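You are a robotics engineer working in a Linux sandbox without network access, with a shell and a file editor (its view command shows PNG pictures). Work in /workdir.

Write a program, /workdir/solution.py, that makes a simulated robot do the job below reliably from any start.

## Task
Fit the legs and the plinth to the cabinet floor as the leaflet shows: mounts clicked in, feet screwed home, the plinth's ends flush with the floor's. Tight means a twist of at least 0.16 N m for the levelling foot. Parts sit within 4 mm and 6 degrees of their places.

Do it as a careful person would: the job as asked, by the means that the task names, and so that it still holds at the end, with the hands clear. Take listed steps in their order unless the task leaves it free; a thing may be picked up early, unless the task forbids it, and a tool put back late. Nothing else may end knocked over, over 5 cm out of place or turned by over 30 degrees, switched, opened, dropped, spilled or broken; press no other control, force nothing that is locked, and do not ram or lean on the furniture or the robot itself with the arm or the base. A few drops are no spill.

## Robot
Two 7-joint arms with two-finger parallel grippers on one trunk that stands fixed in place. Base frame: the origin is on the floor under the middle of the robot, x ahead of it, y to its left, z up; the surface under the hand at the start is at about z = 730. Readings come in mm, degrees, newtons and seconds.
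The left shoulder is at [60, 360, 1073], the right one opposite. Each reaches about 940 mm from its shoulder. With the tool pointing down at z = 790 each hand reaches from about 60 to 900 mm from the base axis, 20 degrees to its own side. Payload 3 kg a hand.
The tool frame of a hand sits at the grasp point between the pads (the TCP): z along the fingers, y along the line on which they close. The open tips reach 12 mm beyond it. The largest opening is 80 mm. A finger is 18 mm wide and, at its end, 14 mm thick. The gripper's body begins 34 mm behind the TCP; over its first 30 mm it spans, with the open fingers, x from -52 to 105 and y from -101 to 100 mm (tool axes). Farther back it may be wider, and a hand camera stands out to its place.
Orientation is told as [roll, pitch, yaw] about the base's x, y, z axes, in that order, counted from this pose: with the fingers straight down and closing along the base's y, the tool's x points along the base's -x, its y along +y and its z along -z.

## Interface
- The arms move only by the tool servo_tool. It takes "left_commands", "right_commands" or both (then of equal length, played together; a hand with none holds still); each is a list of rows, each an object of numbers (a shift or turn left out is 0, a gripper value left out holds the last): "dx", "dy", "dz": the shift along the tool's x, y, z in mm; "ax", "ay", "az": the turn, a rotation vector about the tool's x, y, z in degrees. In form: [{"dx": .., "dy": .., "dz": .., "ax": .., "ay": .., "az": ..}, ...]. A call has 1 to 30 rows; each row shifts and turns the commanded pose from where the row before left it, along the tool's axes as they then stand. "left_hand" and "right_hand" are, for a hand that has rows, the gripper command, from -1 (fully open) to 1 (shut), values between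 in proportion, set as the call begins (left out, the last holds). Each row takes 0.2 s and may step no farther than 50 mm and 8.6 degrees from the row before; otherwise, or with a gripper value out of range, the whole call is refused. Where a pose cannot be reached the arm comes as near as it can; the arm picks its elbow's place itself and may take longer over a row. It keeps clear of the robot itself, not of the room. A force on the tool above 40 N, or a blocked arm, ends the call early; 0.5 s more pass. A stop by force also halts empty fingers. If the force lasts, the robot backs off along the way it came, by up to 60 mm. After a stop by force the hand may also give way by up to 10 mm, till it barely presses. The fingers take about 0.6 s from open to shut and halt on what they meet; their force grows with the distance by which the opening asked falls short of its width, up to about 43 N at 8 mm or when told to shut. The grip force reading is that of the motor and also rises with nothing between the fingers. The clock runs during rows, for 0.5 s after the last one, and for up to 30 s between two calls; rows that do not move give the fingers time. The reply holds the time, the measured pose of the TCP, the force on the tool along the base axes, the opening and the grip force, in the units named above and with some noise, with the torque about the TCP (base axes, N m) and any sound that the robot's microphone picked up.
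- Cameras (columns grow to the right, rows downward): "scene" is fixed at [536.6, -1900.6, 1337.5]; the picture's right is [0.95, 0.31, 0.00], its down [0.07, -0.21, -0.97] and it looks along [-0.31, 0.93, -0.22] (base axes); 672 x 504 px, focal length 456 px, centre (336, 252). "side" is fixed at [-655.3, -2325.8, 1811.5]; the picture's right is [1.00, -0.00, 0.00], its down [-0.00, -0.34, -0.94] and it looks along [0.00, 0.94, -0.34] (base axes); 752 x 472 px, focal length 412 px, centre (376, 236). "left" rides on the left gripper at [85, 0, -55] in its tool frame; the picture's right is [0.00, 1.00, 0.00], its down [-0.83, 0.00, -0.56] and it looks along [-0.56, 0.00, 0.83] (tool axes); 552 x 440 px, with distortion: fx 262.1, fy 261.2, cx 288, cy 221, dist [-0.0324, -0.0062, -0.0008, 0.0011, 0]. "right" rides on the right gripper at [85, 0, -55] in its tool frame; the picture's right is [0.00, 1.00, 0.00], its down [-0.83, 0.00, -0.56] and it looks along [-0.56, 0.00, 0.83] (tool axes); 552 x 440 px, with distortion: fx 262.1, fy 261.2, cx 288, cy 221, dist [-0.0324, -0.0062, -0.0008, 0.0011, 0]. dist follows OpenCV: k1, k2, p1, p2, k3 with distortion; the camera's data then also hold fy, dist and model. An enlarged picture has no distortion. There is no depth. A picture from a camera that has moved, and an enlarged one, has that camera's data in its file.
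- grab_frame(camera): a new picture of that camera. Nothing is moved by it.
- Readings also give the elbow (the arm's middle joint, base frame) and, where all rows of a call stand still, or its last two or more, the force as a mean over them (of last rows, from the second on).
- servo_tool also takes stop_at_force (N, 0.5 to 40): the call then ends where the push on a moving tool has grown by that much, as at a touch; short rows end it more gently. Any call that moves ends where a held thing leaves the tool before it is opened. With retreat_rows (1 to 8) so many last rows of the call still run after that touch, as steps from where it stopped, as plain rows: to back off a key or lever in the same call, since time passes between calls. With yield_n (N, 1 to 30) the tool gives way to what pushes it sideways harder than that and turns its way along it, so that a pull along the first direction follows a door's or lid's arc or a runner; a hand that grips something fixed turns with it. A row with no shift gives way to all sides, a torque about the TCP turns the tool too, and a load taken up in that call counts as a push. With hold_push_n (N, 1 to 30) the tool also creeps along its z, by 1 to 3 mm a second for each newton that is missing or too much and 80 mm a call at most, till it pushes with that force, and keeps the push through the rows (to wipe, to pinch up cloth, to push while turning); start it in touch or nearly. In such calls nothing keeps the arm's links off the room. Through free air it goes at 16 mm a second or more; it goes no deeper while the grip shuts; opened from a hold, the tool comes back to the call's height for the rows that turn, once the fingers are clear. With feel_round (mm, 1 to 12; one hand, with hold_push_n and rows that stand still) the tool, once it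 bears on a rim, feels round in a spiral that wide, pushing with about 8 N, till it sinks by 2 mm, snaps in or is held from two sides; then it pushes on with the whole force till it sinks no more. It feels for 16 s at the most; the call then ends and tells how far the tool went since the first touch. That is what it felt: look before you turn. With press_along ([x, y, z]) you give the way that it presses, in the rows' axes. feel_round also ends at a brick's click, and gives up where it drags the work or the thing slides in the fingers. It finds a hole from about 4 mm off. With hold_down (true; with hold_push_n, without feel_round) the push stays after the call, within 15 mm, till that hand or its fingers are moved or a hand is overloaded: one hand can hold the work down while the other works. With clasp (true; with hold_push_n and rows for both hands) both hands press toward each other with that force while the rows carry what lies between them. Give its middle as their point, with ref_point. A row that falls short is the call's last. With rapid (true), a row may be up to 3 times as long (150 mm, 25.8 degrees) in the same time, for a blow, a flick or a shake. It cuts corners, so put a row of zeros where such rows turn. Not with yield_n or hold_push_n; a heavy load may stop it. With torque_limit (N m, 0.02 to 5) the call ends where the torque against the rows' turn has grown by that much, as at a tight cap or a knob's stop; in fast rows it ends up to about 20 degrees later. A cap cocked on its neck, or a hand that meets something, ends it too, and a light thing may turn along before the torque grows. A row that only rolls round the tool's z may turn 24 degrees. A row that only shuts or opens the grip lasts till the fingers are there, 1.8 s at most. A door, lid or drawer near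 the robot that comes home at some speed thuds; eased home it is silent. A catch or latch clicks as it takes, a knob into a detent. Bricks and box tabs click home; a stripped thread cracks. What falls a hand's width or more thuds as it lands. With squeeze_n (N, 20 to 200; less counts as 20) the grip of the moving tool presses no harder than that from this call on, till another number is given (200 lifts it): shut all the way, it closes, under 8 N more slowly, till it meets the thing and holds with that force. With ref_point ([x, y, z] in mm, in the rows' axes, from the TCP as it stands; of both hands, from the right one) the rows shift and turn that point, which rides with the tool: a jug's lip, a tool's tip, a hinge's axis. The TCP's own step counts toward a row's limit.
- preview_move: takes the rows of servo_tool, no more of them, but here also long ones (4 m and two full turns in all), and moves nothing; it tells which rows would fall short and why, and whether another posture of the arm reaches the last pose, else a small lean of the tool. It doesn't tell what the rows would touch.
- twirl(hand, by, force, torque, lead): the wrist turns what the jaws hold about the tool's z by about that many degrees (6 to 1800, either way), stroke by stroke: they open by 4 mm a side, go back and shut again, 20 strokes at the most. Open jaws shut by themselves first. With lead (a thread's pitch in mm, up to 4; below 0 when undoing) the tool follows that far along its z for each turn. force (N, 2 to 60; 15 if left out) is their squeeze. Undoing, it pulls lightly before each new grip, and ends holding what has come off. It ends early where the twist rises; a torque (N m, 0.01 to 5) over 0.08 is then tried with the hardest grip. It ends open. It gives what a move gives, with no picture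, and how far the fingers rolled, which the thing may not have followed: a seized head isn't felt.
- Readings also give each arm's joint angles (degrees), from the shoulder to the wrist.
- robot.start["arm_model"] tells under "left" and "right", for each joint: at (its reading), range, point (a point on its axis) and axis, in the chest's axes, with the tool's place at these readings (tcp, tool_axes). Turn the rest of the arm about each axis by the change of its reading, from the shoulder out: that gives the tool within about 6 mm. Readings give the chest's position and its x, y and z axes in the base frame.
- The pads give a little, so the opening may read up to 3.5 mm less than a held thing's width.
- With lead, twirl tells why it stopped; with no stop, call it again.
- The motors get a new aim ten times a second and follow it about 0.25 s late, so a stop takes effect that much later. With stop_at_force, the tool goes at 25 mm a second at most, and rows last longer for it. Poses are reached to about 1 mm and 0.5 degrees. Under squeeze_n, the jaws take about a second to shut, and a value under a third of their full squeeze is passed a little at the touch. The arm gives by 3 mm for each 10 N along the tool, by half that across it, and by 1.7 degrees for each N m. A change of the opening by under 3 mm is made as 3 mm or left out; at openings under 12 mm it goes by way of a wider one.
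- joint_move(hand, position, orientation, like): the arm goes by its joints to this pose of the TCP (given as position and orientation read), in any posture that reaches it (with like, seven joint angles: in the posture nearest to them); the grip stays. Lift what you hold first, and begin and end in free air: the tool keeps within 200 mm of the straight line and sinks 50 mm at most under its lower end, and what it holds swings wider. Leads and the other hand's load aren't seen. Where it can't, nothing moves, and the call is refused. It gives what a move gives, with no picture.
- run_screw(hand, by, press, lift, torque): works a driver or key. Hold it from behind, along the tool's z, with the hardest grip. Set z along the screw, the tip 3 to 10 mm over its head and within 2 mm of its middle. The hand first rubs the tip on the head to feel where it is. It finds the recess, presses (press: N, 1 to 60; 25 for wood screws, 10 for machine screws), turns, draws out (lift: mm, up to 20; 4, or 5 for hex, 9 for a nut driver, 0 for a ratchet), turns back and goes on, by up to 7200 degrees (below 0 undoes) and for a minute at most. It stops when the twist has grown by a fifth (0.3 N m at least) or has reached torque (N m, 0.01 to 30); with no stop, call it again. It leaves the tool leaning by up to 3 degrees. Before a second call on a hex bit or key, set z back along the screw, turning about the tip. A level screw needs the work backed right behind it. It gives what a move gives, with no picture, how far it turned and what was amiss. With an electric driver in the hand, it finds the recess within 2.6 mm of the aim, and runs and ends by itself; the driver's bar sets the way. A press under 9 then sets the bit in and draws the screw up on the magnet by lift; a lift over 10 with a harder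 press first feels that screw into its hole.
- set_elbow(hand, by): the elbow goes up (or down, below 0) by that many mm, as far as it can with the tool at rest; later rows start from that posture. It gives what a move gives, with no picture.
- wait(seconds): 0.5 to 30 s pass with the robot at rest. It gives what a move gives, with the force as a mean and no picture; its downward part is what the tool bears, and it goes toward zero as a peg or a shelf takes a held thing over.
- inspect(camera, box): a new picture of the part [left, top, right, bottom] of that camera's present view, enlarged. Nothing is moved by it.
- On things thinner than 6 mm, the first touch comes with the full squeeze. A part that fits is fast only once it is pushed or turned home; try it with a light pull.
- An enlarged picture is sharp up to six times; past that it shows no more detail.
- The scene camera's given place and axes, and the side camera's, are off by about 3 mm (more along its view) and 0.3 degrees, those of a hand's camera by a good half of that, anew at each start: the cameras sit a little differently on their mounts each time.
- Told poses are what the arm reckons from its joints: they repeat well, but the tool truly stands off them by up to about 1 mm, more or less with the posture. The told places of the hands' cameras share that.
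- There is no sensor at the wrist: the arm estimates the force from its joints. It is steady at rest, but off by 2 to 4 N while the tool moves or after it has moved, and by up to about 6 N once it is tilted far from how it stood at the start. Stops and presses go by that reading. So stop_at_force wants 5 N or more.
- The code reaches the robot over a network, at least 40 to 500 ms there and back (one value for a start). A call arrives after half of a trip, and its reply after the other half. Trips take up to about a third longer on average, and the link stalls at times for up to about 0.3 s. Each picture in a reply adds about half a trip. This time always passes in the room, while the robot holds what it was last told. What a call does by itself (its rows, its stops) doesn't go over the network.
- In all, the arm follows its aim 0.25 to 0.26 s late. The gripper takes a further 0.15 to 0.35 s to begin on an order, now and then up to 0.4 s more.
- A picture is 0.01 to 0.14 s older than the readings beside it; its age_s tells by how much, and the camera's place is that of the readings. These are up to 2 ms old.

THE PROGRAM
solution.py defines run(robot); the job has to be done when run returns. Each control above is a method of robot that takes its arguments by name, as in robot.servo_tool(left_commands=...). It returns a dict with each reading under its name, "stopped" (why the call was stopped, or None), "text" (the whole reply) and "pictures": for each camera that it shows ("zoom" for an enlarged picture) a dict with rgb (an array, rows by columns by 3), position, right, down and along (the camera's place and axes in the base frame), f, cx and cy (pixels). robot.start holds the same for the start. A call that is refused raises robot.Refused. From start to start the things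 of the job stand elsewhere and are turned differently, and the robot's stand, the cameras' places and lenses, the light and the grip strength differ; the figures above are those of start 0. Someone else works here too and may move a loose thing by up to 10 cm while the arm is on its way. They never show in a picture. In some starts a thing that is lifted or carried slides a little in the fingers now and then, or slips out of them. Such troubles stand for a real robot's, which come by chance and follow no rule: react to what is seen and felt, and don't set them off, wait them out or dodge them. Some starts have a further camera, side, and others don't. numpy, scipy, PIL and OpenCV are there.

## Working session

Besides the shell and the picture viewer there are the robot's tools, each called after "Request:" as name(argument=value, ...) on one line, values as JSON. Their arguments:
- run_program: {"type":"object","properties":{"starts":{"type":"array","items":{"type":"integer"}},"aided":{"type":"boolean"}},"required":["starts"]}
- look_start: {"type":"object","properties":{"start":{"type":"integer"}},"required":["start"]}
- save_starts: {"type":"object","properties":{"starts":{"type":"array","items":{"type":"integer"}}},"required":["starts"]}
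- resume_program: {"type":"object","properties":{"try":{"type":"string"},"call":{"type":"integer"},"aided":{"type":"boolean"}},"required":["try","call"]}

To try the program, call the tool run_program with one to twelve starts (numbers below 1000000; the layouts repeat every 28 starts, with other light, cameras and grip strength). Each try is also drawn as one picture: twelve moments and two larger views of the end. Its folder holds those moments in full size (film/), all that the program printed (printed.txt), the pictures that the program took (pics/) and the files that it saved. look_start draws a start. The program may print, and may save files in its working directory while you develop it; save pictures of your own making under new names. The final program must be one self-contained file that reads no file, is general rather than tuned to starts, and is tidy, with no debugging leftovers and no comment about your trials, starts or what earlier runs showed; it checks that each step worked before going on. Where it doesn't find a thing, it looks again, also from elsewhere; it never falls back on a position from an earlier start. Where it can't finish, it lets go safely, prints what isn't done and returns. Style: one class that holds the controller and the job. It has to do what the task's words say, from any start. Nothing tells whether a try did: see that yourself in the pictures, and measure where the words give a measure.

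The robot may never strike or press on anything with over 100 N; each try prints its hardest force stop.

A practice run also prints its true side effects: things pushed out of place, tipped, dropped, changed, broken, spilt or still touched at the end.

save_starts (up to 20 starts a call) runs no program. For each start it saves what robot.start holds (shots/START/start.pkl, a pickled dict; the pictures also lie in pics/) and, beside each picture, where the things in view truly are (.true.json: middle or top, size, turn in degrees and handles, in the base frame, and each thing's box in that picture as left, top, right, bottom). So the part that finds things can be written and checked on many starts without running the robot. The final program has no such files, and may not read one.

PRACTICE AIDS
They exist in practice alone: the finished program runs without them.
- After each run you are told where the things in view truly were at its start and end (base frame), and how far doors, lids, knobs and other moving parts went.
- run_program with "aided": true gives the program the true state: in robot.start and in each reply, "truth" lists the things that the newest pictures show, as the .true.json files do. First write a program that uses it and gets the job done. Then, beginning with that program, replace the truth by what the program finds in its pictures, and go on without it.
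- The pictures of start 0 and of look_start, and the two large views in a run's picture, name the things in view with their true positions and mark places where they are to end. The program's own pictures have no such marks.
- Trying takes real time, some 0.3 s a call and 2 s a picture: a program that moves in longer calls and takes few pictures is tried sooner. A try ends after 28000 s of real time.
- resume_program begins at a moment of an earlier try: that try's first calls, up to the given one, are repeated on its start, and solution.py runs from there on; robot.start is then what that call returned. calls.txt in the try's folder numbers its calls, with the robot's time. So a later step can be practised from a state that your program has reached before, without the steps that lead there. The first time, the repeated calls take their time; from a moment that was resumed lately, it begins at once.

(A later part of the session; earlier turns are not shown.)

```bash
cd /workdir && sed -n 420,760p dev/p5_ctrl.py
```

```text
        ground = height_maps(middle(self.floor), placed([self.floor] + self.fixtures[1:]))[0][cells(middle(thing))][0]
        levels = np.array([TABLE] if ground == TABLE else [TABLE + 7 * (lean(thing.pose) < 5), ground])
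        misses = levels - corners(thing)[:, 2].min()
        miss, ray = misses[np.abs(misses).argmin()], middle(thing) - view.pose[:3, 3]
        if abs(miss) < 4.5:
            thing.pose = shifted(thing.pose, miss * ray / ray[2])

    def see_held(self, view=None):
        """Fits the held part's pose in the hand; it may have slid or turned."""
        held, tool = self.held, self.tool()
        view = view or self.look(apply(tool @ held.grip, SHAPES[held.kind].middle), 125)
        spins = (0, 15, -15, 30, -30, 45) if held.kind == "leg" else (0,)
        skews = [0 * X] if held.firm else [0 * X, X, -X, Z, -Z]
        starts = [tool @ pose(turn(Y, swing) @ turn(skew, SKEW)) @ held.grip @ pose(turn(Z, spin))
                  for swing in (0, 4, -4, 9, -9, 16, -16, 25, -25) for spin in spins for skew in skews]
        slack = [*(PLAY[held.kind] if held.firm else (6, 6, 6)), 4, 1.5, 4]
        at, score = best_fit([view], held.kind, starts, slack, tool[:3, :3], 0.88, 12)
        dbg_fit(view, "held", held.kind, at, score, starts[0])  #DBG
        if score < SEEN[held.kind]:
            raise RuntimeError(f"the {held.kind} isn't in the hand as it should be")
        held.grip = inverse(tool) @ at

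    def showings(self):
        """Poses, the lowest first, in which the parked hand's camera sees the held mount side on."""
        held, other, room = self.held, OTHER[self.hand], self.room()
        eye, ahead = (PARKED[other] @ CAMERA)[:3, 3], turn(Z, -70 * SIDE[other]) @ X
        for height, away in product((85, 125, 180, 260), (560, 490, 630)):
            spot = np.r_[(eye + away * ahead)[:2], TABLE + height]
            tipped = turn(np.cross(ahead, Z), 4 - heading([away, eye[2] - spot[2]]))
            tools = [pose(tipped @ turn(Z, heading(ahead) + spin), spot) @ inverse(held.grip) for spin in range(0, 360, 90)]
            tools = [tool for tool in tools if self.strain(self.hand, tool) < 4
                     and self.crowding(room, self.hand, shifted(tool, -6 * Z), held.width + 10, held) == 0]
            if tools:
                yield min(tools, key=lambda tool: self.strain(self.hand, tool) + 0.01 * angle(tool, self.tool()))

    def see_pegs(self):
        """Tells which way the held mount's pegs run, which its own hand's camera can't see."""
        held = self.held
        for tool in islice(self.showings(), 5):
            if not self.go_over(tool):
                continue
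            self.check_grip()
            expected = self.tool() @ held.grip
            view = self.look(expected[:3, 3], 100, OTHER[self.hand])
            starts = [expected @ pose(turn(Z, spin)) for spin in (0, 90)]
            at, score = best_fit([view], "mount", starts, [3, 3, 3, 5, 5, 5], enough=0.75)
            at = at if angle(at, expected) < 45 else at @ pose(turn(Z, -90))
            along, across = (edge_score([view], PEGS, at @ pose(turn(Z, spin))) for spin in (0, 90))
            dbg_fit(view, f"pegs {along:.2f} {across:.2f}", "mount", at @ pose(turn(Z, 90 * (across > along))), score, expected)  #DBG
            if abs(along - across) > 0.25 and max(along, across) > 0.45:
                held.grip, held.pegs_known = held.grip @ pose(turn(Z, 90 * (across > along))), True
                return
        raise RuntimeError("the mount's pegs weren't seen")

    # ------------------------------------------------------------ planning

    def assembly(self):
        return [thing for seat in self.fitted for thing in seat.values()]

    def standing(self):
        things = [self.floor, self.plinth] + self.fixtures + self.loose + self.assembly()
        return [thing for thing in things if thing is not self.held]

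    def holders(self):
        return [(JIG, self.floor.pose), (RAILS, self.stand)]

    def room(self, without=(), extra=()):
        things = [thing for thing in self.standing() if not any(thing is other for other in without)]
        return height_maps(middle(self.floor), placed(things + list(extra)) + self.holders())

    def crowding(self, room, hand, tool, gap, held=None):
        points = [arm_points(tool, self.shoulder[hand]) - 2 * Z, apply(tool, finger_points(min(gap, 80)))]
        if held:
            points.append(apply(tool @ held.grip, SHAPES[held.kind].skin))
        return crowding(room, np.vstack(points))

    def strain(self, hand, tool):
        """The cost of a pose for the arm: endless out of reach, and raised where things went wrong before."""
        stretch = np.linalg.norm(wrist_centre(tool, self.shoulder[hand]) - self.shoulder[hand])
        spare = self.wrist_yaw(hand, tool)[1] if 255 < stretch < 716 else 0
        if spare < 10:
            return np.inf
        setbacks = sum(apart(tool[:3, 3], other[:3, 3]) < 40 and angle(tool, other) < 25 for other in self.setbacks)
        across_chest = max(300 - tool[0, 3] - SIDE[hand] * tool[1, 3], 0)
        return (max(stretch - 680, 0) / 25 + max(330 - stretch, 0) / 50 + max(90 - spare, 0) / 100 + across_chest / 50
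                + 0.02 * (180 - lean(tool)) + 1.5 * setbacks)

    def placing(self, room, hand, grip, width, targets, like=None):
        """The cost and the best of the target poses for a part that the hand holds with this grip."""
        tools = np.array(targets) @ inverse(grip)
        above = np.flatnonzero(headroom(tools) > 3)
        tools, targets = tools[above], [targets[index] for index in above]
        costs = [self.strain(hand, tool) + (0 if like is None else 0.03 * angle(like, tool) + 0.02 * distance(like, tool))
                 for tool in tools]
        best = np.inf, None
        for index in np.argsort(costs):
            if costs[index] >= best[0]:
                break
            cost = costs[index] + self.crowding(room, hand, tools[index], width + 10)
            best = min(best, (cost, targets[index]), key=lambda option: option[0])
        return best

    def holds(self, room, hand, grasp):
        """The poses near a grasp at which the hand has room to come down, with their costs and the opening for that."""
        for x, z in grasp.spots:
            tool = grasp.tool @ pose(position=(-x, 0, -z))
            if self.strain(hand, tool) == np.inf or self.crowding(room, hand, tool, grasp.width + 8) == np.inf:
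                continue
            way = [shifted(tool, out * grasp.back) for out in ((0, 20, 40, 60) if grasp.back[2] < 0.998 else (0,))]
            cost, opening = min((extra + max(self.crowding(room, hand, each, opening) for each in way), opening)
                                for opening, extra in ((grasp.width + 14, 0), (grasp.width + 8, 3)))
            yield cost + 0.02 * (x * x + z * z), tool, opening

    def plan(self, thing, targets, most_slant, like=None, room=None):
        """The best way to grip a part so that it can be put in one of the target poses, or None."""
        room, options = room or self.room([thing]), []
        moves = np.array(targets or [thing.pose]) @ inverse(thing.pose)
        usable = [grasp for grasp in grasps(thing, most_slant) if headroom(moves @ grasp.tool).max() > -6]
        for grasp, hand in product(usable, HANDS):
            strain = self.strain(hand, grasp.tool @ pose(position=-10 * Z))
            if strain == np.inf and most_slant is None:
                strain = 2 + self.strain(hand, shifted(grasp.tool, 14 * unit(self.shoulder[hand] - grasp.tool[:3, 3])))
            cost = grasp.cost + strain + 0.3 * (hand != self.hand) + (0 if like is None else 0.03 * angle(like, grasp.tool))
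            options.append((cost, hand, grasp))
        best, least, since = None, np.inf, 0
        for cost, hand, grasp in sorted(options, key=lambda option: option[0]):
            if cost >= least or since > 30:
                break
            for extra, tool, opening in self.holds(room, hand, grasp):
                if cost + extra < least and grips_cleanly(thing, tool, grasp):
                    extra += self.placing(room, hand, inverse(tool) @ thing.pose, grasp.width, targets)[0] if targets else 0
                    since += best is not None
                    if cost + extra < least:
                        least, best = cost + extra, Record(**{**vars(grasp), "cost": cost + extra, "tool": tool},
                                                           thing=thing, hand=hand, opening=opening)
        return best

    def free_spots(self, thing, hands):
        """Places on the open table, in easy reach of these hands, to set a part down."""
        free = ndimage.distance_transform_edt(self.room([thing])[0] <= TABLE) * CELL
        near = {hand: np.hypot(GRID_X[:, None] - at[0], GRID_Y - at[1]) for hand, at in self.shoulder.items()}
        easy = {hand: (away > 350) & (away < 740) for hand, away in near.items()}
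        usable = zone(middle(self.floor), -325, 100, -510, 510) & (free > 45) & np.any([easy[hand] for hand in hands], 0)
        worth = (np.minimum(free, 85) + 12 * (easy["left"] & easy["right"]) - 0.02 * np.abs(GRID_Y - middle(thing)[1])
                 + 0.25 * np.minimum(GRID_X[:, None] - middle(self.floor)[0] + 325, 120)) * usable
        spots = []
        while len(spots) < 6 and worth.max() > 0:
            row, column = np.unravel_index(worth.argmax(), worth.shape)
            spots.append(np.array([GRID_X[row], GRID_Y[column]]))
            worth[np.hypot(GRID_X[:, None] - spots[-1][0], GRID_Y - spots[-1][1]) < 70] = 0
        return spots

    def homes(self, kind, seat):
        """The poses in which a part sits right on a seat."""
        fit, stack = FITS[kind], self.fitted[seat]
        if fit.on == "floor":
            base = apply(self.floor.pose, (*SEATS[seat], 0))
        else:
            base = (stack[fit.on].pose if fit.on in stack else self.homes(fit.on, seat)[0])[:3, 3]
        return [pose(self.floor.pose[:3, :3] @ turn(Z, yaw), base + fit.height * Z) for yaw in fit.yaws]

    # ------------------------------------------------------------ handling parts

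    def check_grip(self):
        if not max(self.held.width - 10, 4.5) < self.gap() < self.held.width + 4:
            raise RuntimeError(f"the {self.held.kind} isn't between the fingers")

    def pick(self, plan, targets, most_slant):
        """Looks at a part from close by and takes it up. False if the look leaves no way to take it."""
        thing = plan.thing
        for _ in range(3):
            dbg_plan(plan)  #DBG
            self.travel(plan.hand, shifted(plan.tool, 65 * plan.back), 80)
            self.examine(thing)
            before, plan = plan, self.plan(thing, targets, most_slant, like=plan.tool)
            if not plan:
                return False
            if plan.hand == before.hand and angle(plan.tool, before.tool) < 25:
                break
        self.take(plan)
        return True

    def grip(self, plan):
        """Comes down round a thing and shuts the fingers on it."""
        thing = plan.thing
        self.travel(plan.hand, shifted(plan.tool, 65 * plan.back), plan.opening)
        above = max(corners(thing)[:, 2].max() - plan.tool[2, 3] + 22, 30)
        self.move(shifted(plan.tool, above * plan.back), step=10)
        if self.lower(plan.tool, step=5) > 1.5:
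            if self.lower(plan.tool, step=5) > 5:
                self.setbacks.append(plan.tool)
                raise RuntimeError(f"the fingers met something on the way to a {thing.kind}")
            self.ease()
        self.set_fingers(0)
        self.held, thing.grip = thing, inverse(plan.tool) @ thing.pose
        thing.width, thing.hand, thing.firm = plan.width, plan.hand, plan.firm
        self.check_grip()

    def take(self, plan):
        """Grips a loose thing and lifts it."""
        self.loose = [other for other in self.loose if other is not plan.thing]
        plan.thing.stack, plan.thing.studied = None, False
        self.grip(plan)
        self.rise(40, step=10)
        self.check_grip()

    def bring(self, targets, height, aside=0.0):
        """Carries the held part over the best of its target poses, which it returns.

        To clear the camera's view it stays aside by that much, or higher up where there is no room or reach for that.
        """
        held, room = self.held, self.room()
        like = self.tool() if min(apart(self.tool()[:3, 3], target[:3, 3]) for target in targets) < 70 else None
        target = self.placing(room, self.hand, held.grip, held.width, targets, like)[1]
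        if target is None:
            raise RuntimeError(f"the hand has no room to put the {held.kind} in place")
        tool = target @ inverse(held.grip)
        stops = [shifted(tool, (height + 1.3 * (aside - away)) * Z - away * unit(tool[:3, 0] * [1, 1, 0]))
                 for away in (aside, aside / 2, 0)]
        free = [stop for stop in stops if self.strain(self.hand, stop) < np.inf
                and self.crowding(room, self.hand, shifted(stop, -12 * Z), held.width + 10, held) <= MARGINS[4]]
        self.travel(self.hand, (free + stops[-1:])[0])
        self.check_grip()
        return target

    def release(self):
        """Opens the fingers and lifts them off."""
        self.ease()
        self.set_fingers(self.held.width + 10)
        self.held = None
        self.rise(65, step=15)

    def set_down(self, targets):
        """Sets the held part down on the table."""
        held = self.held
        self.bring(targets, 50)
        self.see_held()
        goal = self.bring(targets, 40) @ inverse(held.grip)
        self.move(shifted(goal, 8 * Z), step=10)
        self.lower(shifted(goal, -6 * Z))
        held.pose, held.moves = self.tool() @ held.grip, held.moves + 1
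        self.loose.append(held)
        self.release()
        self.examine(held)

    def table_poses(self, thing, hands, rotations):
        return [resting(thing.kind, turn(Z, yaw) @ rotation, spot, TABLE)
                for spot in self.free_spots(thing, hands) for rotation in rotations for yaw in range(0, 360, 30)]

    def fetch(self, thing, hands=HANDS):
        """Sets a part down in the clear, in reach of these hands and as upright as one move allows."""
        for rotations in straightenings(thing) if self.plan(thing, [], None) else []:
            targets = self.table_poses(thing, hands, rotations)
            plan = targets and self.plan(thing, targets, None)
            if plan:
                if self.pick(plan, targets, None):
                    self.set_down(targets)
                return True
        return False

    def plan_shove(self, thing):
        """The best straight move with shut fingers that takes a part toward the open and into reach, or None."""
        room, whole, workplace = self.room([thing]), self.room(), self.workplace()
        clutter, options = ndimage.uniform_filter(room[0], 55), []
        for bearing in range(0, 360, 30):
            way = turn(Z, bearing) @ X
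            length = free_run(room, thing, way)
            end = middle(thing) + length * way
            if length >= 15 and workplace[cells(end + 30 * way)]:
                far = min(apart(end, shoulder) for shoulder in self.shoulder.values())
                outcome = clutter[cells(end)][0] / 3 + max(far - 740, 0) / 5 - length / 20
                options += [(outcome + cost + self.strain(hand, tool), hand, tool, run)
                            for cost, tool, run in shoves(thing, way, length) for hand in HANDS]
        for cost, hand, tool, run in sorted(options, key=lambda option: option[0]):
            if max(cost, self.strain(hand, shifted(tool, run))) < np.inf and all(
                    self.crowding(room if share or run[2] else whole, hand, shifted(tool, share * run), 0) < np.inf
                    for share in np.linspace(0, 1, 9)):
                return Record(hand=hand, tool=tool, end=shifted(tool, run))
        return None

    def shove(self, thing):
        """Pushes a part toward the open. False if there is no way to."""
        plan = self.plan_shove(thing)
        if plan:
            dbg(f"shove {thing.kind} {plan.hand} {ps(plan.tool)} -> {np.round(plan.end[:3, 3])}")  #DBG
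            self.setbacks.append(plan.tool)
            self.travel(plan.hand, shifted(plan.tool, 65 * Z), 0)
            if any(self.lower(plan.tool, step=5) < 3 for _ in range(2)):
                self.servo(self.path([plan.end], 3.5), touching=True, stop_at_force=14)
            self.loose, self.upset = [other for other in self.loose if other is not thing], True
        return bool(plan)

    def make_way(self, things, hands=HANDS):
        """Fetches one of these parts, or else a neighbour that is in the hand's way, or else pushes one free."""
        neighbours = [other for other in self.loose if other.moves < 2
                      and any(0 < apart(middle(other), middle(thing)) < 130 for thing in things)]
        options = [(thing, hands) for thing in things] + [(thing, HANDS) for thing in things * (hands != HANDS) + neighbours]
        if any(self.fetch(*option) for option in sorted(options, key=lambda option: option[0].moves // 3)):
            return
        unstudied = [thing for thing in things if not thing.studied]
        if unstudied and not self.study(unstudied[0]):
            raise RuntimeError(f"a {unstudied[0].kind} isn't where it was")
        if not unstudied and not any(self.shove(thing) for thing in things):
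            self.doubts += [(thing.kind, middle(thing)) for thing in things]
            for thing in things:
                thing.studied = False
            raise RuntimeError("no part that is needed can be gripped")

    def recover(self):
        """Gets the hand clear and empty. A part that may have caught in its seat stays there; others are put down."""
        self.hand = self.held.hand if self.held else self.hand
        self.aim[self.hand] = shifted(self.tool(), -max(self.force()[2], 0) / STIFFNESS * Z)
        self.ease()
        held = self.held = self.held if self.gap() > 4 else None
        if held and held.stack is not None:
            held.stack[held.kind] = held
            self.lower(shifted(self.aim[self.hand], -10 * Z), 1)
        elif held:
            self.rise(30, step=10)
            held.pose = self.tool() @ held.grip
            if held is self.plinth:
                held.pose, held.in_clips, ends = self.stand, False, [held.taken]
            else:
                ends = [tool_pose([*spot, TABLE + 20], yaw_and_tilt(self.tool())[0]) for spot in self.free_spots(held, [self.hand])]
            for end in ends:
                if self.go_over(shifted(end, 80 * Z)):
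                    self.lower(shifted(end, -6 * Z))
                    break
        if held:
            self.ease()
            self.set_fingers(self.gap() + 12)
        self.held = None
        self.rise(max(CRUISE - self.tool()[2, 3], 0), step=20)

    # ------------------------------------------------------------ fitting

    def support(self, seat):
        """The thing that takes the held part on this seat."""
        return self.fitted[seat].get(FITS[self.held.kind].on, self.floor)

    def see_support(self, view, seat, above):
```

```bash
cd /workdir && sed -n 760,1060p dev/p5_ctrl.py
```

```text
    def see_support(self, view, seat, above):
        """Fits the pose of what takes the held part, which in this pose partly hides it; None if it isn't seen."""
        under, stack = self.support(seat), self.fitted[seat]
        view.blockers += [(SHAPES[self.held.kind], above)]
        view.blockers += placed(thing for other in self.fitted if other is not stack for thing in other.values())
        view.blockers += [(SHAPES["clip"], shifted(self.homes("clip", seat)[0], -2 * Z))] * ("clip" in stack)
        slack = [0.05, 0.05, 0.3, 3, 3, 3] if under is self.floor else [0.3, 0.3, 0.5, 3, 3, 3]
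        at, score = best_fit([view], "seated mount" if under.kind == "mount" else under.kind, [under.pose], slack)
        dbg_fit(view, "seat", "seated mount" if under.kind == "mount" else under.kind, at, score, under.pose)  #DBG
        return at if score > SURE[under.kind] - 0.08 else None

    def sight(self, seat):
        """Sees the held part and its seat in one picture, so that the camera's errors cancel; returns the home."""
        held, under = self.held, self.support(seat)
        for attempt in range(4):
            home = self.bring(self.homes(held.kind, seat), FITS[held.kind].rim + 35, 30 + 12 * (attempt // 2))
            rim = home[:3, 3] + (21 * Z if under.kind == "mount" else 0)
            part = apply(self.tool() @ held.grip, SHAPES[held.kind].middle * (held.kind != "leg"))
            view, grip = self.look((rim + part) / 2, 125), held.grip
            self.see_held(view)
            at = self.see_support(view, seat, self.tool() @ held.grip)
            if at is not None and distance(grip, held.grip) < 6 and angle(grip, held.grip) < 7:
                return shifted(home, apply(at @ inverse(under.pose), rim) - rim)
        for thing in list(self.fitted[seat].values())[-1:]:
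            thing.seen = False
        raise RuntimeError(f"the seat for a {held.kind} wasn't seen")

    def side_viewpoints(self, target, under, ray):
        """Poses from which the idle hand sees a point from low down, across another line of sight."""
        other, room, options, sight = OTHER[self.hand], self.room(), [], unit(ray * [1, 1, 0])
        blockers = placed(thing for thing in self.standing() if thing is not under and thing is not self.floor)
        blockers.append((box_body(PALM_BOXES), self.tool()))
        points = target + np.c_[np.tile(circle(18, sides=6), (2, 1)), np.repeat([-8, 8], 6)]
        for slope, bearing, away in product((10, 17, 25), range(0, 360, 15), (320, 390)):
            tool, toward = viewpoint(target, away, slope, bearing), turn(Z, bearing) @ X
            aslant, inward = abs(toward @ sight), toward[1] * SIDE[self.hand]
            if aslant < 0.72 and inward > 0.2 and self.strain(other, tool) < np.inf:
                covered = blocked(Record(pose=tool @ CAMERA, blockers=blockers), points).mean()
                options.append((self.strain(other, tool) + 10 * covered + 3 * aslant + slope / 20 + away / 200 - inward, tool))
        options.sort(key=lambda option: option[0])
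        return (tool for _, tool in options if self.crowding(room, other, tool, 80) == 0)

    def post_idle_hand(self, tool):
        """Takes the idle hand to a pose while the working hand stays where it is. False if there is no way."""
        hand, self.hand = self.hand, OTHER[self.hand]
        try:
            return self.go_over(tool, 80)
        finally:
            self.hand = hand

    def way_home(self, view, seat, rim):
        """The held part's pose in a picture, the way from there to its home and the ray of the look; None if unseen."""
        held, tool = self.held, self.tool()
        starts = [tool @ pose(turn(Y, swing)) @ held.grip for swing in (0, 3, -3)]
        part, score = best_fit([view], held.kind, starts, [0.05, 5, 0.05, 2.5, 2.5, 2.5], tool[:3, :3])
        dbg_fit(view, "line", held.kind, part, score, tool @ held.grip)  #DBG
        at = self.see_support(view, seat, part) if score > SURE[held.kind] - 0.12 else None
        if at is None:
            return None
        home, ray = at @ inverse(self.support(seat).pose) @ self.homes(held.kind, seat)[0], unit(rim - view.pose[:3, 3])
        return Record(part=part, way=(home - part)[:3, 3], ray=ray, across=unit(np.cross(Z, ray)))

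    def from_side(self, seat, rim, ray):
        """The way home as the idle hand sees it across another line of sight, or None."""
        for tool in islice(self.side_viewpoints(rim, self.support(seat), ray), 0, 20, 4):
            seen = self.post_idle_hand(tool) and self.way_home(self.look(rim, 75, OTHER[self.hand]), seat, rim)
            if seen:
                return seen
            self.setbacks.append(tool)
        return None

    def line_up(self, seat):
        """The way from the held part to the rim of its seat, by two looks that cross."""
        held = self.held
        rim = self.homes(held.kind, seat)[0][:3, 3] + (21 * Z if FITS[held.kind].on == "mount" else 0)
        own = self.look(rim, 110)
        self.see_held(own)
        front, side = self.way_home(own, seat, rim), self.from_side(seat, rim, own.pose[:3, 2])
        if not side:
            raise RuntimeError(f"the {held.kind} and its seat weren't seen from the side")
        if not front: dbg("second side")  #DBG
        front = front or self.from_side(seat, rim, side.ray) or Record(way=0 * X, across=np.cross(side.across, Z))
        lines = [front.across, side.across, np.cross(side.ray, side.across)]
        shares = [line @ seen.way for line, seen in zip(lines, (front, side, side))]
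        held.grip[:3, :3] = self.tool()[:3, :3].T @ side.part[:3, :3]
        way = np.linalg.solve(lines, shares) + FITS[held.kind].rim * Z
        dbg(f"way {np.round(way, 2).tolist()} {'' if front.way.any() else 'NO FRONT'} lean {lean(side.part):.1f}")  #DBG
        return way

    def gone_in(self):
        """Whether the held part, on which the hand bears, has sunk into its seat, even if it has slid in the fingers."""
        held, fit = self.held, FITS[self.held.kind]
        self.check_grip()
        dbg(f"enter {held.kind} {np.round((self.tool() @ held.grip - held.pose)[:3, 3], 2).tolist()} (rim {fit.rim}) {self.force()}")  #DBG
        for again in (False, True):
            if again:
                self.ease()
                self.see_held()
            if (self.tool() @ held.grip - held.pose)[2, 3] < fit.rim - fit.bite * (1 if again else 2):
                return True
        return False

    def approach(self, seat, aside=0 * X):
        """Takes the held part to just above its seat; its pose then stands for its home."""
        held = self.held
        held.pose = shifted(self.sight(seat), aside)
        self.move(*(shifted(held.pose @ inverse(held.grip), (FITS[held.kind].rim + height) * Z) for height in (16, 5)), step=10)

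    def insert(self, seat):
        """Gets the held mount, leg or foot into its seat. A foot that has caught its thread is never pulled off."""
        held, rim = self.held, FITS[self.held.kind].rim
        for attempt in range(8):
            if not attempt or held.kind == "mount":
                self.approach(seat, 0.3 * attempt * turn(Z, 137 * attempt) @ X)
            else:
                way = self.line_up(seat)
                if way[2] > -2:
                    self.lower(shifted(self.aim[self.hand], -10 * Z), 1)
                    return
                held.pose, held.stack = pose(held.pose[:3, :3], (self.tool() @ held.grip)[:3, 3] + way - rim * Z), None
            if attempt < 7:
                goal = held.pose @ inverse(held.grip)
                self.hover(shifted(goal, (rim + 5) * Z), 0.17 if held.kind == "leg" else 0.3)
                held.stack, self.sounds = self.fitted[seat] if held.kind == "foot" else None, ""
                any(self.lower(shifted(goal, -4 * Z), 1) < rim + 1.5 for _ in range(2))
                if self.gone_in():
                    return
                self.rise(5)
        raise RuntimeError(f"the {held.kind} found no way in")

    def lever_off(self, side):
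        """Frees a clip that has caught on its mount's rim, without a pull on the mount: it is rolled over one side."""
        clip, across = self.held, self.floor.pose[:3, 1]
        start = shifted(pose(self.aim[self.hand][:3, :3], self.tool()[:3, 3]), -3 * Z)
        pivot = apply(inverse(start), (start @ clip.grip)[:3, 3] + 15 * side * across)
        rolled = turned(start, turn(np.cross(Z, across), (9 + lean(start @ clip.grip)) * side), pivot)
        for goal in (start, rolled, shifted(rolled, 7 * Z), shifted(start, 9 * Z)):
            self.servo(self.path([goal], 1.5, 1), touching=True)

    def slip_on(self, seat):
        """Gets the held clip onto its mount. It catches wherever it first touches, so it is centred by sight before."""
        clip, fit, centres, misses = self.held, FITS["clip"], [], 0
        for _ in range(30):
            way = self.line_up(seat)
            off, self.sounds = np.abs(way[:2]).max(), ""
            if way[2] > -0.6:
                clip.stack = self.fitted[seat]
                if off < 0.32 + 0.03 * misses or way[2] > fit.bite:
                    self.bear_down(fit.push)
                    self.press(fit.push, 12, 1.5)
                    if self.gone_in():
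                        return
                self.lever_off(np.copysign(1, way @ self.floor.pose[:3, 1]))
                centres, misses = [], misses + 1
                continue
            centres.append((self.tool() @ clip.grip)[:3, 3] + way - fit.rim * Z)
            clip.pose, clip.stack = pose(clip.pose[:3, :3], np.mean(centres, 0)), None
            on_rim = shifted(clip.pose @ inverse(clip.grip), fit.rim * Z)
            if way[2] < -2.2 or off > 0.13 + 0.02 * len(centres) or angle(on_rim, self.tool()) > 1:
                self.hover(shifted(on_rim, 1.4 * Z), 0.2)
            else:
                self.servo(self.path([shifted(self.aim[self.hand], (way[2] - 1.5) * Z)], 0.3), touching=True)
            clip.stack = self.fitted[seat]
        raise RuntimeError("the clip found no way onto its mount")

    def centre_on_foot(self):
        """Lets go of the foot on its leg and stands the tool on its axis. Looks from opposite sides cancel the camera's errors."""
        foot, seen = self.held, []
        disc = apply(self.tool() @ foot.grip, 8 * Z)
        self.set_fingers(66)
        for yaw in self.wrist_midway(self.hand, disc) + np.array([-90, 90]):
            self.move(tool_pose(disc, yaw), step=5)
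            view, start = self.look(disc, 100), pose(position=disc - 8 * Z)
            at, score = best_fit([view], "foot", [start], [0.05, 0.05, 0.01, 3, 3, 3])
            dbg_fit(view, "centre", "foot", at, score, start)  #DBG
            if score < SEEN["foot"]:
                raise RuntimeError("a foot doesn't stand on its leg")
            seen.append(at[:2, 3])
        self.hover(tool_pose([*np.mean(seen, 0), disc[2]], yaw), 0.3)

    def screw_home(self):
        """Screws in the foot that stands between the fingers; True if it has come tight."""
        self.centre_on_foot()
        for _ in range(5):
            stopped = self.command("twirl", hand=self.hand, by=720, force=10, torque=FOOT_TWIST, lead=FOOT_PITCH)
            self.aim[self.hand] = self.tool()
            if stopped:
                return "torque" in stopped
        return False

    def drive(self, seat):
        """Pushes or screws the held part home, and with it the mount under it, and lets go."""
        held, stack = self.held, self.fitted[seat]
        held.stack, stack[held.kind] = stack, held
        mount = stack["mount"]
        push = FITS[held.kind if mount.fast else "mount"].push
        if self.force()[2] < 10:
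            self.bear_down(push)
        self.press(push, 10)
        if not mount.fast and "snap" not in self.sounds:
            self.press(push, 2, 3)
        dbg(f"pressed {np.round((self.tool() @ held.grip - held.pose)[:3, 3], 2)} {self.force()} {self.sounds}")  #DBG
        mount.fast = mount.fast or "snap" in self.sounds or held is not mount or held.tries > 0
        if not held.fast and held.kind == "foot":
            self.ease()
            held.fast = self.screw_home()
            dbg(f"screwed {np.round((self.tool() @ held.grip - held.pose)[:3, 3], 2)}")  #DBG
        held.tries += 1
        self.release()

    def secure(self, seat):
        """Looks whether the newest part on a seat sits right. One that is high or not fast is driven home again."""
        stack = self.fitted[seat]
        thing = list(stack.values())[-1]
        kind, tool = thing.kind, thing.pose @ inverse(thing.grip)
        if kind == "foot":
            near = thing.hand == self.hand and apart(tool[:3, 3], self.tool()[:3, 3]) < 10
            tool = tool_pose(apply(thing.pose, 8 * Z), yaw_and_tilt(self.tool() if near else tool)[0])
        for height, slack in ((65, [1, 1, 2, 1, 1, 7]), (95, [4, 4, 4, 3, 3, 7])):
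            self.travel(thing.hand, shifted(tool, height * Z), 80 if height > 65 else thing.width + 10)
            view = self.look(middle(thing), 115)
            view.blockers += placed(other for other in [self.floor] + self.assembly() if other is not thing)
            at, score = best_fit([view], kind, [shifted(thing.pose, dz * Z) for dz in (0, 7, 14, 21)], slack)
            dbg_fit(view, "fitted", kind, at, score, thing.pose)  #DBG
            if score > SURE[kind] - 0.1:
                break
        if score < SEEN[kind] or (kind == "mount" and apart(at[:3, 3], thing.pose[:3, 3]) > 5):
            del stack[kind]
            for other in list(stack.values())[-1:]:
                other.seen = False
            raise RuntimeError(f"a {kind} isn't in its seat")
        high = max(at[2, 3] - thing.pose[2, 3], 0)
        thing.seen = high < 2.5
        may_have_caught = kind == "clip" or kind == "foot" and thing.tries < 3
        if high > FITS[kind].rim - 1 and not may_have_caught and stack.get(FITS[kind].on, thing).fast:
            thing.pose = at
            self.loose.append(stack.pop(kind))
        elif not (thing.seen and all(part.fast for part in stack.values())):
            thing.fast, thing.seen, self.sounds = thing.fast and (thing.seen or kind in ("clip", "leg")), False, ""
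            home, thing.pose = thing.pose, shifted(thing.pose, high * Z)
            try:
                self.grip(Record(thing=thing, hand=thing.hand, tool=shifted(tool, high * Z), back=Z, width=thing.width,
                                 opening=thing.width + 14, firm=True))
            finally:
                thing.pose = home
            if kind == "clip" and high > FITS[kind].rim - FITS[kind].bite:
                del stack[kind]
                self.slip_on(seat)
            self.drive(seat)

    def fit_part(self, kind):
        """One try to fit the next part of a kind, or to bring one to where it can be taken."""
        seats = [seat for seat in (FRONT if kind == "clip" else range(len(SEATS))) if kind not in self.fitted[seat]]
        homes, slant = self.homes(kind, seats[0]), FITS[kind].slant
        things = [thing for thing in self.loose if thing.kind == kind]
        if not things:
            raise RuntimeError(f"no {kind} was seen")
        fallen = [thing for thing in self.loose if (np.abs(middle(thing) - middle(self.floor)) < [105, 165, 150]).all()]
        if any(thing.kind != kind for thing in fallen):
            return self.make_way(fallen)
        things = fallen or things

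        def targets(thing):
            return homes + [home @ pose(turn(Z, 90)) for home in homes if kind == "mount" and not thing.pegs_known]

        plans = [plan for plan in (self.plan(thing, targets(thing), slant) for thing in things) if plan]
        if not plans:
            hands = tuple(hand for hand in HANDS if apart(self.shoulder[hand], homes[0][:3, 3]) < 785)
            return self.make_way(things, hands or HANDS)
        plan = min(plans, key=lambda plan: plan.cost)
        thing = plan.thing
        if not self.pick(plan, targets(thing), slant):
            return
        if kind == "mount" and not thing.pegs_known:
            self.see_pegs()
        room = self.room()
        costs = {seat: self.placing(room, self.hand, thing.grip, thing.width, self.homes(kind, seat))[0] for seat in seats}
        seat = min(seats, key=lambda seat: costs[seat] + (seat in FRONT))
        if costs[seat] == np.inf:
            return self.set_down(self.table_poses(thing, [self.hand], [np.eye(3)]))
        thing.fast, thing.seen, thing.tries = kind in ("clip", "leg"), False, 0
        if kind == "clip":
            self.approach(seat)
            self.slip_on(seat)
        else:
            self.insert(seat)
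        self.drive(seat)

    def bring_near(self):
        """Fetches one leg or foot that the hands couldn't take once the legs stand in the way. False if there is none."""
        later = [Record(kind=kind, pose=self.homes(kind, seat)[0]) for kind in ("leg", "foot") for seat in range(len(SEATS))]
        room = self.room(self.loose, later)
        plans = [(thing, self.plan(thing, [], FITS[thing.kind].slant, room=room)) for thing in self.loose if thing.moves < 2]
        awkward = [thing for thing, plan in plans if not plan or plan.cost > 3]
        dbg(f"awkward {[(t.kind, np.round(middle(t)).tolist(), p and round(p.cost, 1)) for t, p in plans if not p or p.cost > 2]}")  #DBG
        awkward.sort(key=lambda thing: (thing.kind != "leg", middle(thing)[0]))
        return any(self.fetch(thing) for thing in awkward)
```

```bash
cd /workdir && cat dev/p6_plinth.py dev/p7_work.py dev/p9_run.py dev/x_dbg.py
```

```text
    # ------------------------------------------------------------ the plinth

    def plinth_homes(self):
        centre = np.mean([self.fitted[seat]["mount"].pose[:3, 3] for seat in FRONT], 0)
        return [pose(self.floor.pose[:3, :3], centre) @ pose(turn(Z, yaw), (-CHANNEL, 0, PLATE + 3.1)) for yaw in (0, 180)]

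    def see_plinth(self, expected):
        """The plinth's pose at the clips, by how it stands to one of them in the idle hand's pictures from the front."""
        viewer, room = OTHER[self.hand], self.room()
        along = max(SEATS[seat][1] * SIDE[viewer] for seat in FRONT) * SIDE[viewer]
        clip = self.plinth_homes()[0] @ pose(turn(Z, 180), (CHANNEL, along, -3.1))
        target = np.r_[clip[0, 3] - CHANNEL, clip[1, 3] + 20 * SIDE[viewer], (clip[2, 3] + expected[2, 3]) / 2 + 35]
        options = [(bearing / 15 + slope / 30 + away / 200, viewpoint(target, away, slope, -bearing * SIDE[viewer]))
                   for slope, bearing, away in product((35, 45, 55, 65), (22, 32, 45, 58), (330, 400))]
        pivot = pose(position=69 * Z)
        starts = [expected @ pivot @ pose(turn(X, swing)) @ inverse(pivot) for swing in (0, 1.5, -1.5, 3, -3, 5, -5, 8, -8, 12, -12)]
        for _ in range(12):
            tool = min(options, key=lambda option: option[0] + self.strain(viewer, option[1])
                       + 3 * self.crowding(room, viewer, option[1], 80))[1]
            if not self.post_idle_hand(tool):
                continue
            wide, close = self.look(hand=viewer), self.look(target, 170, viewer)
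            hands = close.blockers
            wide.blockers = close.blockers = hands + placed(self.fitted[seat]["clip"] for seat in FRONT)
            at, score = best_fit([wide, close], "plinth", starts, [5, 0.2, 0.1, 0.02, 6, 6], enough=SURE["plinth"])
            for view in (wide, close): dbg_fit(view, "plinth", "plinth", at, score, expected)  #DBG
            close.blockers = hands + [(SHAPES["plinth"], at)] + placed(thing for thing in self.assembly() if thing.kind != "clip")
            seen, sure = best_fit([close], "clip", [clip], [0.02] * 4 + [3, 3])
            dbg_fit(close, "plinth", "clip", seen, sure, clip)  #DBG
            if score > SEEN["plinth"] and sure > SEEN["clip"]:
                return shifted(at, (clip - seen)[:3, 3])
            self.setbacks.append(tool)
        raise RuntimeError("the plinth wasn't seen at its clips")

    def plinth_misses(self, at):
        """How far the plinth stands out along the floor, and how far its higher end lies above the channel's bottom."""
        ends = apply(inverse(self.plinth_homes()[0]) @ at, [[0, -150, 0], [0, 150, 0]])
        dbg(f"plinth misses {np.round(ends - [[0, y, 0] for y in np.sign(ends[:, 1]) * 150], 1).tolist()}")  #DBG
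        return ends[:, 1].mean(), ends[:, 2].max()

    def take_plinth(self):
        """Looks at the plinth from just above it and lifts it out of its stand, or out of the clips."""
        plinth, homes = self.plinth, self.plinth_homes()
        room = self.room([plinth])
        plan = self.plan(plinth, homes, 46, room=room)
        if plan:
            dbg_plan(plan)  #DBG
            self.travel(plan.hand, shifted(plan.tool, 65 * plan.back), 80)
            view = self.look()
            starts = [plinth.pose @ pose(turn(Z, yaw)) for yaw in (0, 1, -1)]
            at, score = best_fit([view], "plinth", starts, [0.05, 0.05, 1, 4, 4, 0.5])
            dbg_fit(view, "stand", "plinth", at, score, plinth.pose)  #DBG
            if score < SEEN["plinth"]:
                self.setbacks.append(plan.tool)
                raise RuntimeError("the plinth isn't where it was")
            plinth.pose, self.stand = at, self.stand if plinth.in_clips else at
            plan = self.plan(plinth, homes, 46, like=plan.tool, room=room)
        if not plan:
            return self.make_way([thing for thing in self.loose if apart(middle(thing), middle(plinth)) < 250])
        if not plinth.in_clips:
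            plinth.taken = plan.tool
        self.take(plan)

    def see_held_plinth(self):
        """Updates the held plinth's pose in the hand; True if it is as expected."""
        plinth, grip = self.held, self.held.grip
        seen = inverse(self.tool()) @ self.see_plinth(self.tool() @ grip)
        swing = turn_between(grip, seen)[1]
        plinth.grip = pose(turn(Y, swing) @ grip[:3, :3], [seen[0, 3], grip[1, 3], seen[2, 3]])
        dbg(f"plinth in hand {np.round((seen - grip)[:3, 3], 1)} {np.round(turn_between(grip, seen), 1)}")  #DBG
        return distance(grip, plinth.grip) < 3 and abs(swing) < 1

    def set_plinth(self):
        """Leans the held plinth against the clips' tall backs, which lines it up with their channels, and pushes it down."""
        plinth, back = self.held, self.floor.pose[:3, 0]
        home = self.bring(self.plinth_homes(), 58)
        for attempt in range(4):
            for _ in range(3):
                steady = self.see_held_plinth()
                goal = home @ inverse(plinth.grip)
                self.move(shifted(goal, 45 * Z - 5 * back), step=10)
                if steady:
                    break
            self.move(shifted(goal, 23 * Z - 5 * back), step=4)
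            for height in (23, 8):
                self.servo(self.path([shifted(goal, height * Z + (4 + attempt) * back)], 1.5), touching=True)
                dbg(f"plinth {height} {np.round((self.tool() - goal)[:3, 3], 1)} {np.round(turn_between(goal, self.tool()), 1)} {self.force()}")  #DBG
            self.ease()
            self.press(18, 14)
            dbg(f"plinth pressed {np.round((self.tool() - goal)[:3, 3], 1)} {np.round(turn_between(goal, self.tool()), 1)} {self.force()}")  #DBG
            self.ease()
            self.check_grip()
            self.see_held_plinth()
            along, high = self.plinth_misses(self.tool() @ plinth.grip)
            if abs(along) < 1.9 and high < 3:
                plinth.pose, plinth.in_clips = shifted(home, along * self.floor.pose[:3, 1]), True
                return self.release()
            self.move(shifted(goal, 45 * Z), step=4)
        raise RuntimeError("the plinth didn't go into its clips")

    def fit_plinth(self):
        """One try to fit the plinth, and a look whether it sits right with the hand off it."""
        plinth = self.plinth
        if plinth.in_clips:
            plinth.pose = self.see_plinth(plinth.pose)
            along, high = self.plinth_misses(plinth.pose)
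            plinth.seen = abs(along) < 2.8 and high < 3.3
        if not plinth.seen:
            self.take_plinth()
            if self.held:
                self.set_plinth()
    # ------------------------------------------------------------ the whole job

    def count(self, kind):
        return sum(kind in stack for stack in self.fitted)

    def left_to_do(self):
        done = [thing.kind for thing in self.assembly() if thing.seen and thing.fast]
        left = [kind for kind, count in NEEDED.items() for _ in range(count - done.count(kind))]
        return left + ["plinth"] * (not (self.plinth and self.plinth.seen))

    def advance(self):
        """Does the next step of the job."""
        if self.upset:
            self.recover()
            self.survey()
            self.upset = False
        doubtful = [seat for seat, stack in enumerate(self.fitted) if not all(part.seen and part.fast for part in stack.values())]
        kind = self.left_to_do()[0]
        if doubtful:
            self.secure(doubtful[0])
        elif kind == "plinth":
            self.fit_plinth()
        elif kind != "leg" or self.count("leg") or not self.bring_near():
            self.fit_part(kind)

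    def work(self):
        """Advances till the job is done or no longer gets on; after a setback the table is surveyed again."""
        for hand in reversed(HANDS):
            self.hand = hand
            self.move(shifted(self.tool(), (PARKED[hand][2, 3] - self.tool()[2, 3]) * Z), PARKED[hand], opening=80)
        self.carry_on()

    def carry_on(self):
        least, idle = np.inf, 0
        while self.left_to_do() and idle < 22:
            idle = 0 if len(self.left_to_do()) < least else idle + 1
            least = min(least, len(self.left_to_do()))
            dbg_state(self)  #DBG
            try:
                self.advance()
            except (RuntimeError, self.robot.Refused) as trouble:
                print(f"Setback: {trouble}.")
                self.upset = True
        try:
            self.recover()
            self.travel(self.hand, PARKED[self.hand], 80)
        except (RuntimeError, self.robot.Refused) as trouble:
            print(f"The hand couldn't be parked: {trouble}.")
        print("Not done: " + ", ".join(self.left_to_do()) if self.left_to_do() else "Done.")


def run(robot):
    Fitter(robot).work()

import pickle,time
DBG=Record(n=0,t=0.0,calls=0,truth={},t0=time.time())
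def dbg(m): open('log.txt','a').write(f"[{DBG.t:5.0f}s] {m}\n")
def dbg0(m): print(f"[{DBG.t:5.0f}s] {m}",flush=True)
def ps(T): return f"{np.round(T[:3,3],1).tolist()} yaw {heading(T[:3,0]):.1f} lean {lean(T):.1f}"
def dbg_reply(s,name,a):
    r=s.reading; DBG.t=r['time']; h=s.hand
    line=f"  {name} {h} {r[h+'_position']} F{r[h+'_ft_force']} gap {r[h+'_finger_gap']} {r.get('heard') or ''} {r['stopped'] or ''}"
    with open('moves.txt','a') as o: o.write(f"{DBG.t:7.1f} {line} {r[h+'_orientation']} J{[round(x) for x in r[h+'_joint angles']]} {[k for k in a if 'commands' not in k]}\n")
    if r.get('heard') or name=='twirl' or (r['stopped'] and 'stop_at_force' not in a): dbg(line[:200])
def dbg_state(s):
    d={k:v for k,v in vars(s).items() if k not in('robot','reading')}
    pickle.dump(d,open(f"state_{s.reading['time']:06.1f}.pkl",'wb'))
def resumed(robot,path):
    f=Fitter.__new__(Fitter); vars(f).update(pickle.load(open(path,'rb'))); f.robot=robot; f.reading=robot.start
    for k in ('seen','in_clips'): vars(f.plinth).setdefault(k,False)
    return f
def dbg_things(s):
    dbg('floor '+ps(s.floor.pose)+' plinth '+ps(s.plinth.pose))
    dbg(' '.join(f"{t.kind}({middle(t)[0]:.0f},{middle(t)[1]:.0f},{middle(t)[2]:.0f}{',l%d'%lean(t.pose) if lean(t.pose)>5 else ''};{t.score:.2f})" for t in sorted(s.loose,key=lambda t:t.kind)))
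def dbg_plan(p):
    y,t=yaw_and_tilt(p.tool); dbg(f"pick {p.thing.kind} {np.round(middle(p.thing)).tolist()} lean {lean(p.thing.pose):.0f} {p.hand} yaw {y:.0f} tilt {np.linalg.norm(t):.0f} z {p.tool[2,3]:.1f} cost {p.cost:.1f} real {time.time()-DBG.t0:.0f}")
def dbg_fit(v,tag,kind,at,score,start):
    DBG.n+=1
    tr=''
    if tag in('study','examine','examine-all') and DBG.truth:
        c=apply(at,SHAPES[kind].middle); t=min(DBG.truth,key=lambda t:np.linalg.norm(np.array(t['centre'])-c))
        tr=f" at {np.round(c).tolist()} l{lean(at):.0f} true {t['name'][-5:]} {np.round(np.array(t['centre'])-c).tolist()} l{t.get('tilt')}" if tag=='study' or lean(at)>5 else ''
    im=(((v.rgb/255.)**0.6*255)).astype(np.uint8)[:,:,::-1].copy()
    f=match_edges(v,SHAPES[kind],at,1.0)
    if f:
        for p,m,c in zip(project(v,f.points),f.miss,f.clarity):
            col=(0,255,0) if abs(m)<max(0.3,f.grain) and c>0.4 else (0,0,255) if c>0.4 else (255,128,0)
            cv2.circle(im,(int(p[0]*16),int(p[1]*16)),16,col,-1,cv2.LINE_AA,4)
    cv2.putText(im,f"{tag[:20]} {kind} {score:.2f}",(4,34),0,0.6,(0,255,255),2)
    cv2.imwrite(f"f{DBG.n:03d}.jpg",im)
    w=Record(**vars(v)); w.blurred={}; w.rgb=cv2.imencode('.png',v.rgb)[1]
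    w.blockers=[(Record(solids=[Record(corners=q.corners,normals=q.normals,offsets=q.offsets) for q in b.solids]),T) for b,T in v.blockers]
    pickle.dump((w,tag,kind,at,score,start),open(f"f{DBG.n:03d}.pkl",'wb'))
    dbg(f"  f{DBG.n:03d} {tag} {kind} {score:.2f} d{np.round(apply(at,SHAPES[kind].middle)-apply(start,SHAPES[kind].middle),1).tolist()} r{np.round(turn_between(start,at),1).tolist()}{tr}")
_print=print
def print(*a):
    dbg(' '.join(map(str,a))); (_print(f"[{DBG.t:.0f}]",*a) if 'Setback' not in a[0] else 0)
def dbg_stray(s,views,things):
    pickle.dump([[(v.pose,v.lens,np.int8(v.news*100),cv2.imencode('.jpg',v.rgb)[1]) for v in views],things],open(f"stray_{DBG.t:06.1f}.pkl",'wb'))

_make_view=make_view
class Spy:
    def __init__(s,r): s.r=r
    def __getattr__(s,n):
        f=getattr(s.r,n)
        if n not in('inspect','grab_frame'): return f
        def g(**k):
            o=f(**k); t=o.get('truth')
            if isinstance(t,dict): t=t.get('things')
            DBG.truth=[x for x in (t or []) if isinstance(x,dict) and 'centre' in x] or DBG.truth
            return o
        return g
```

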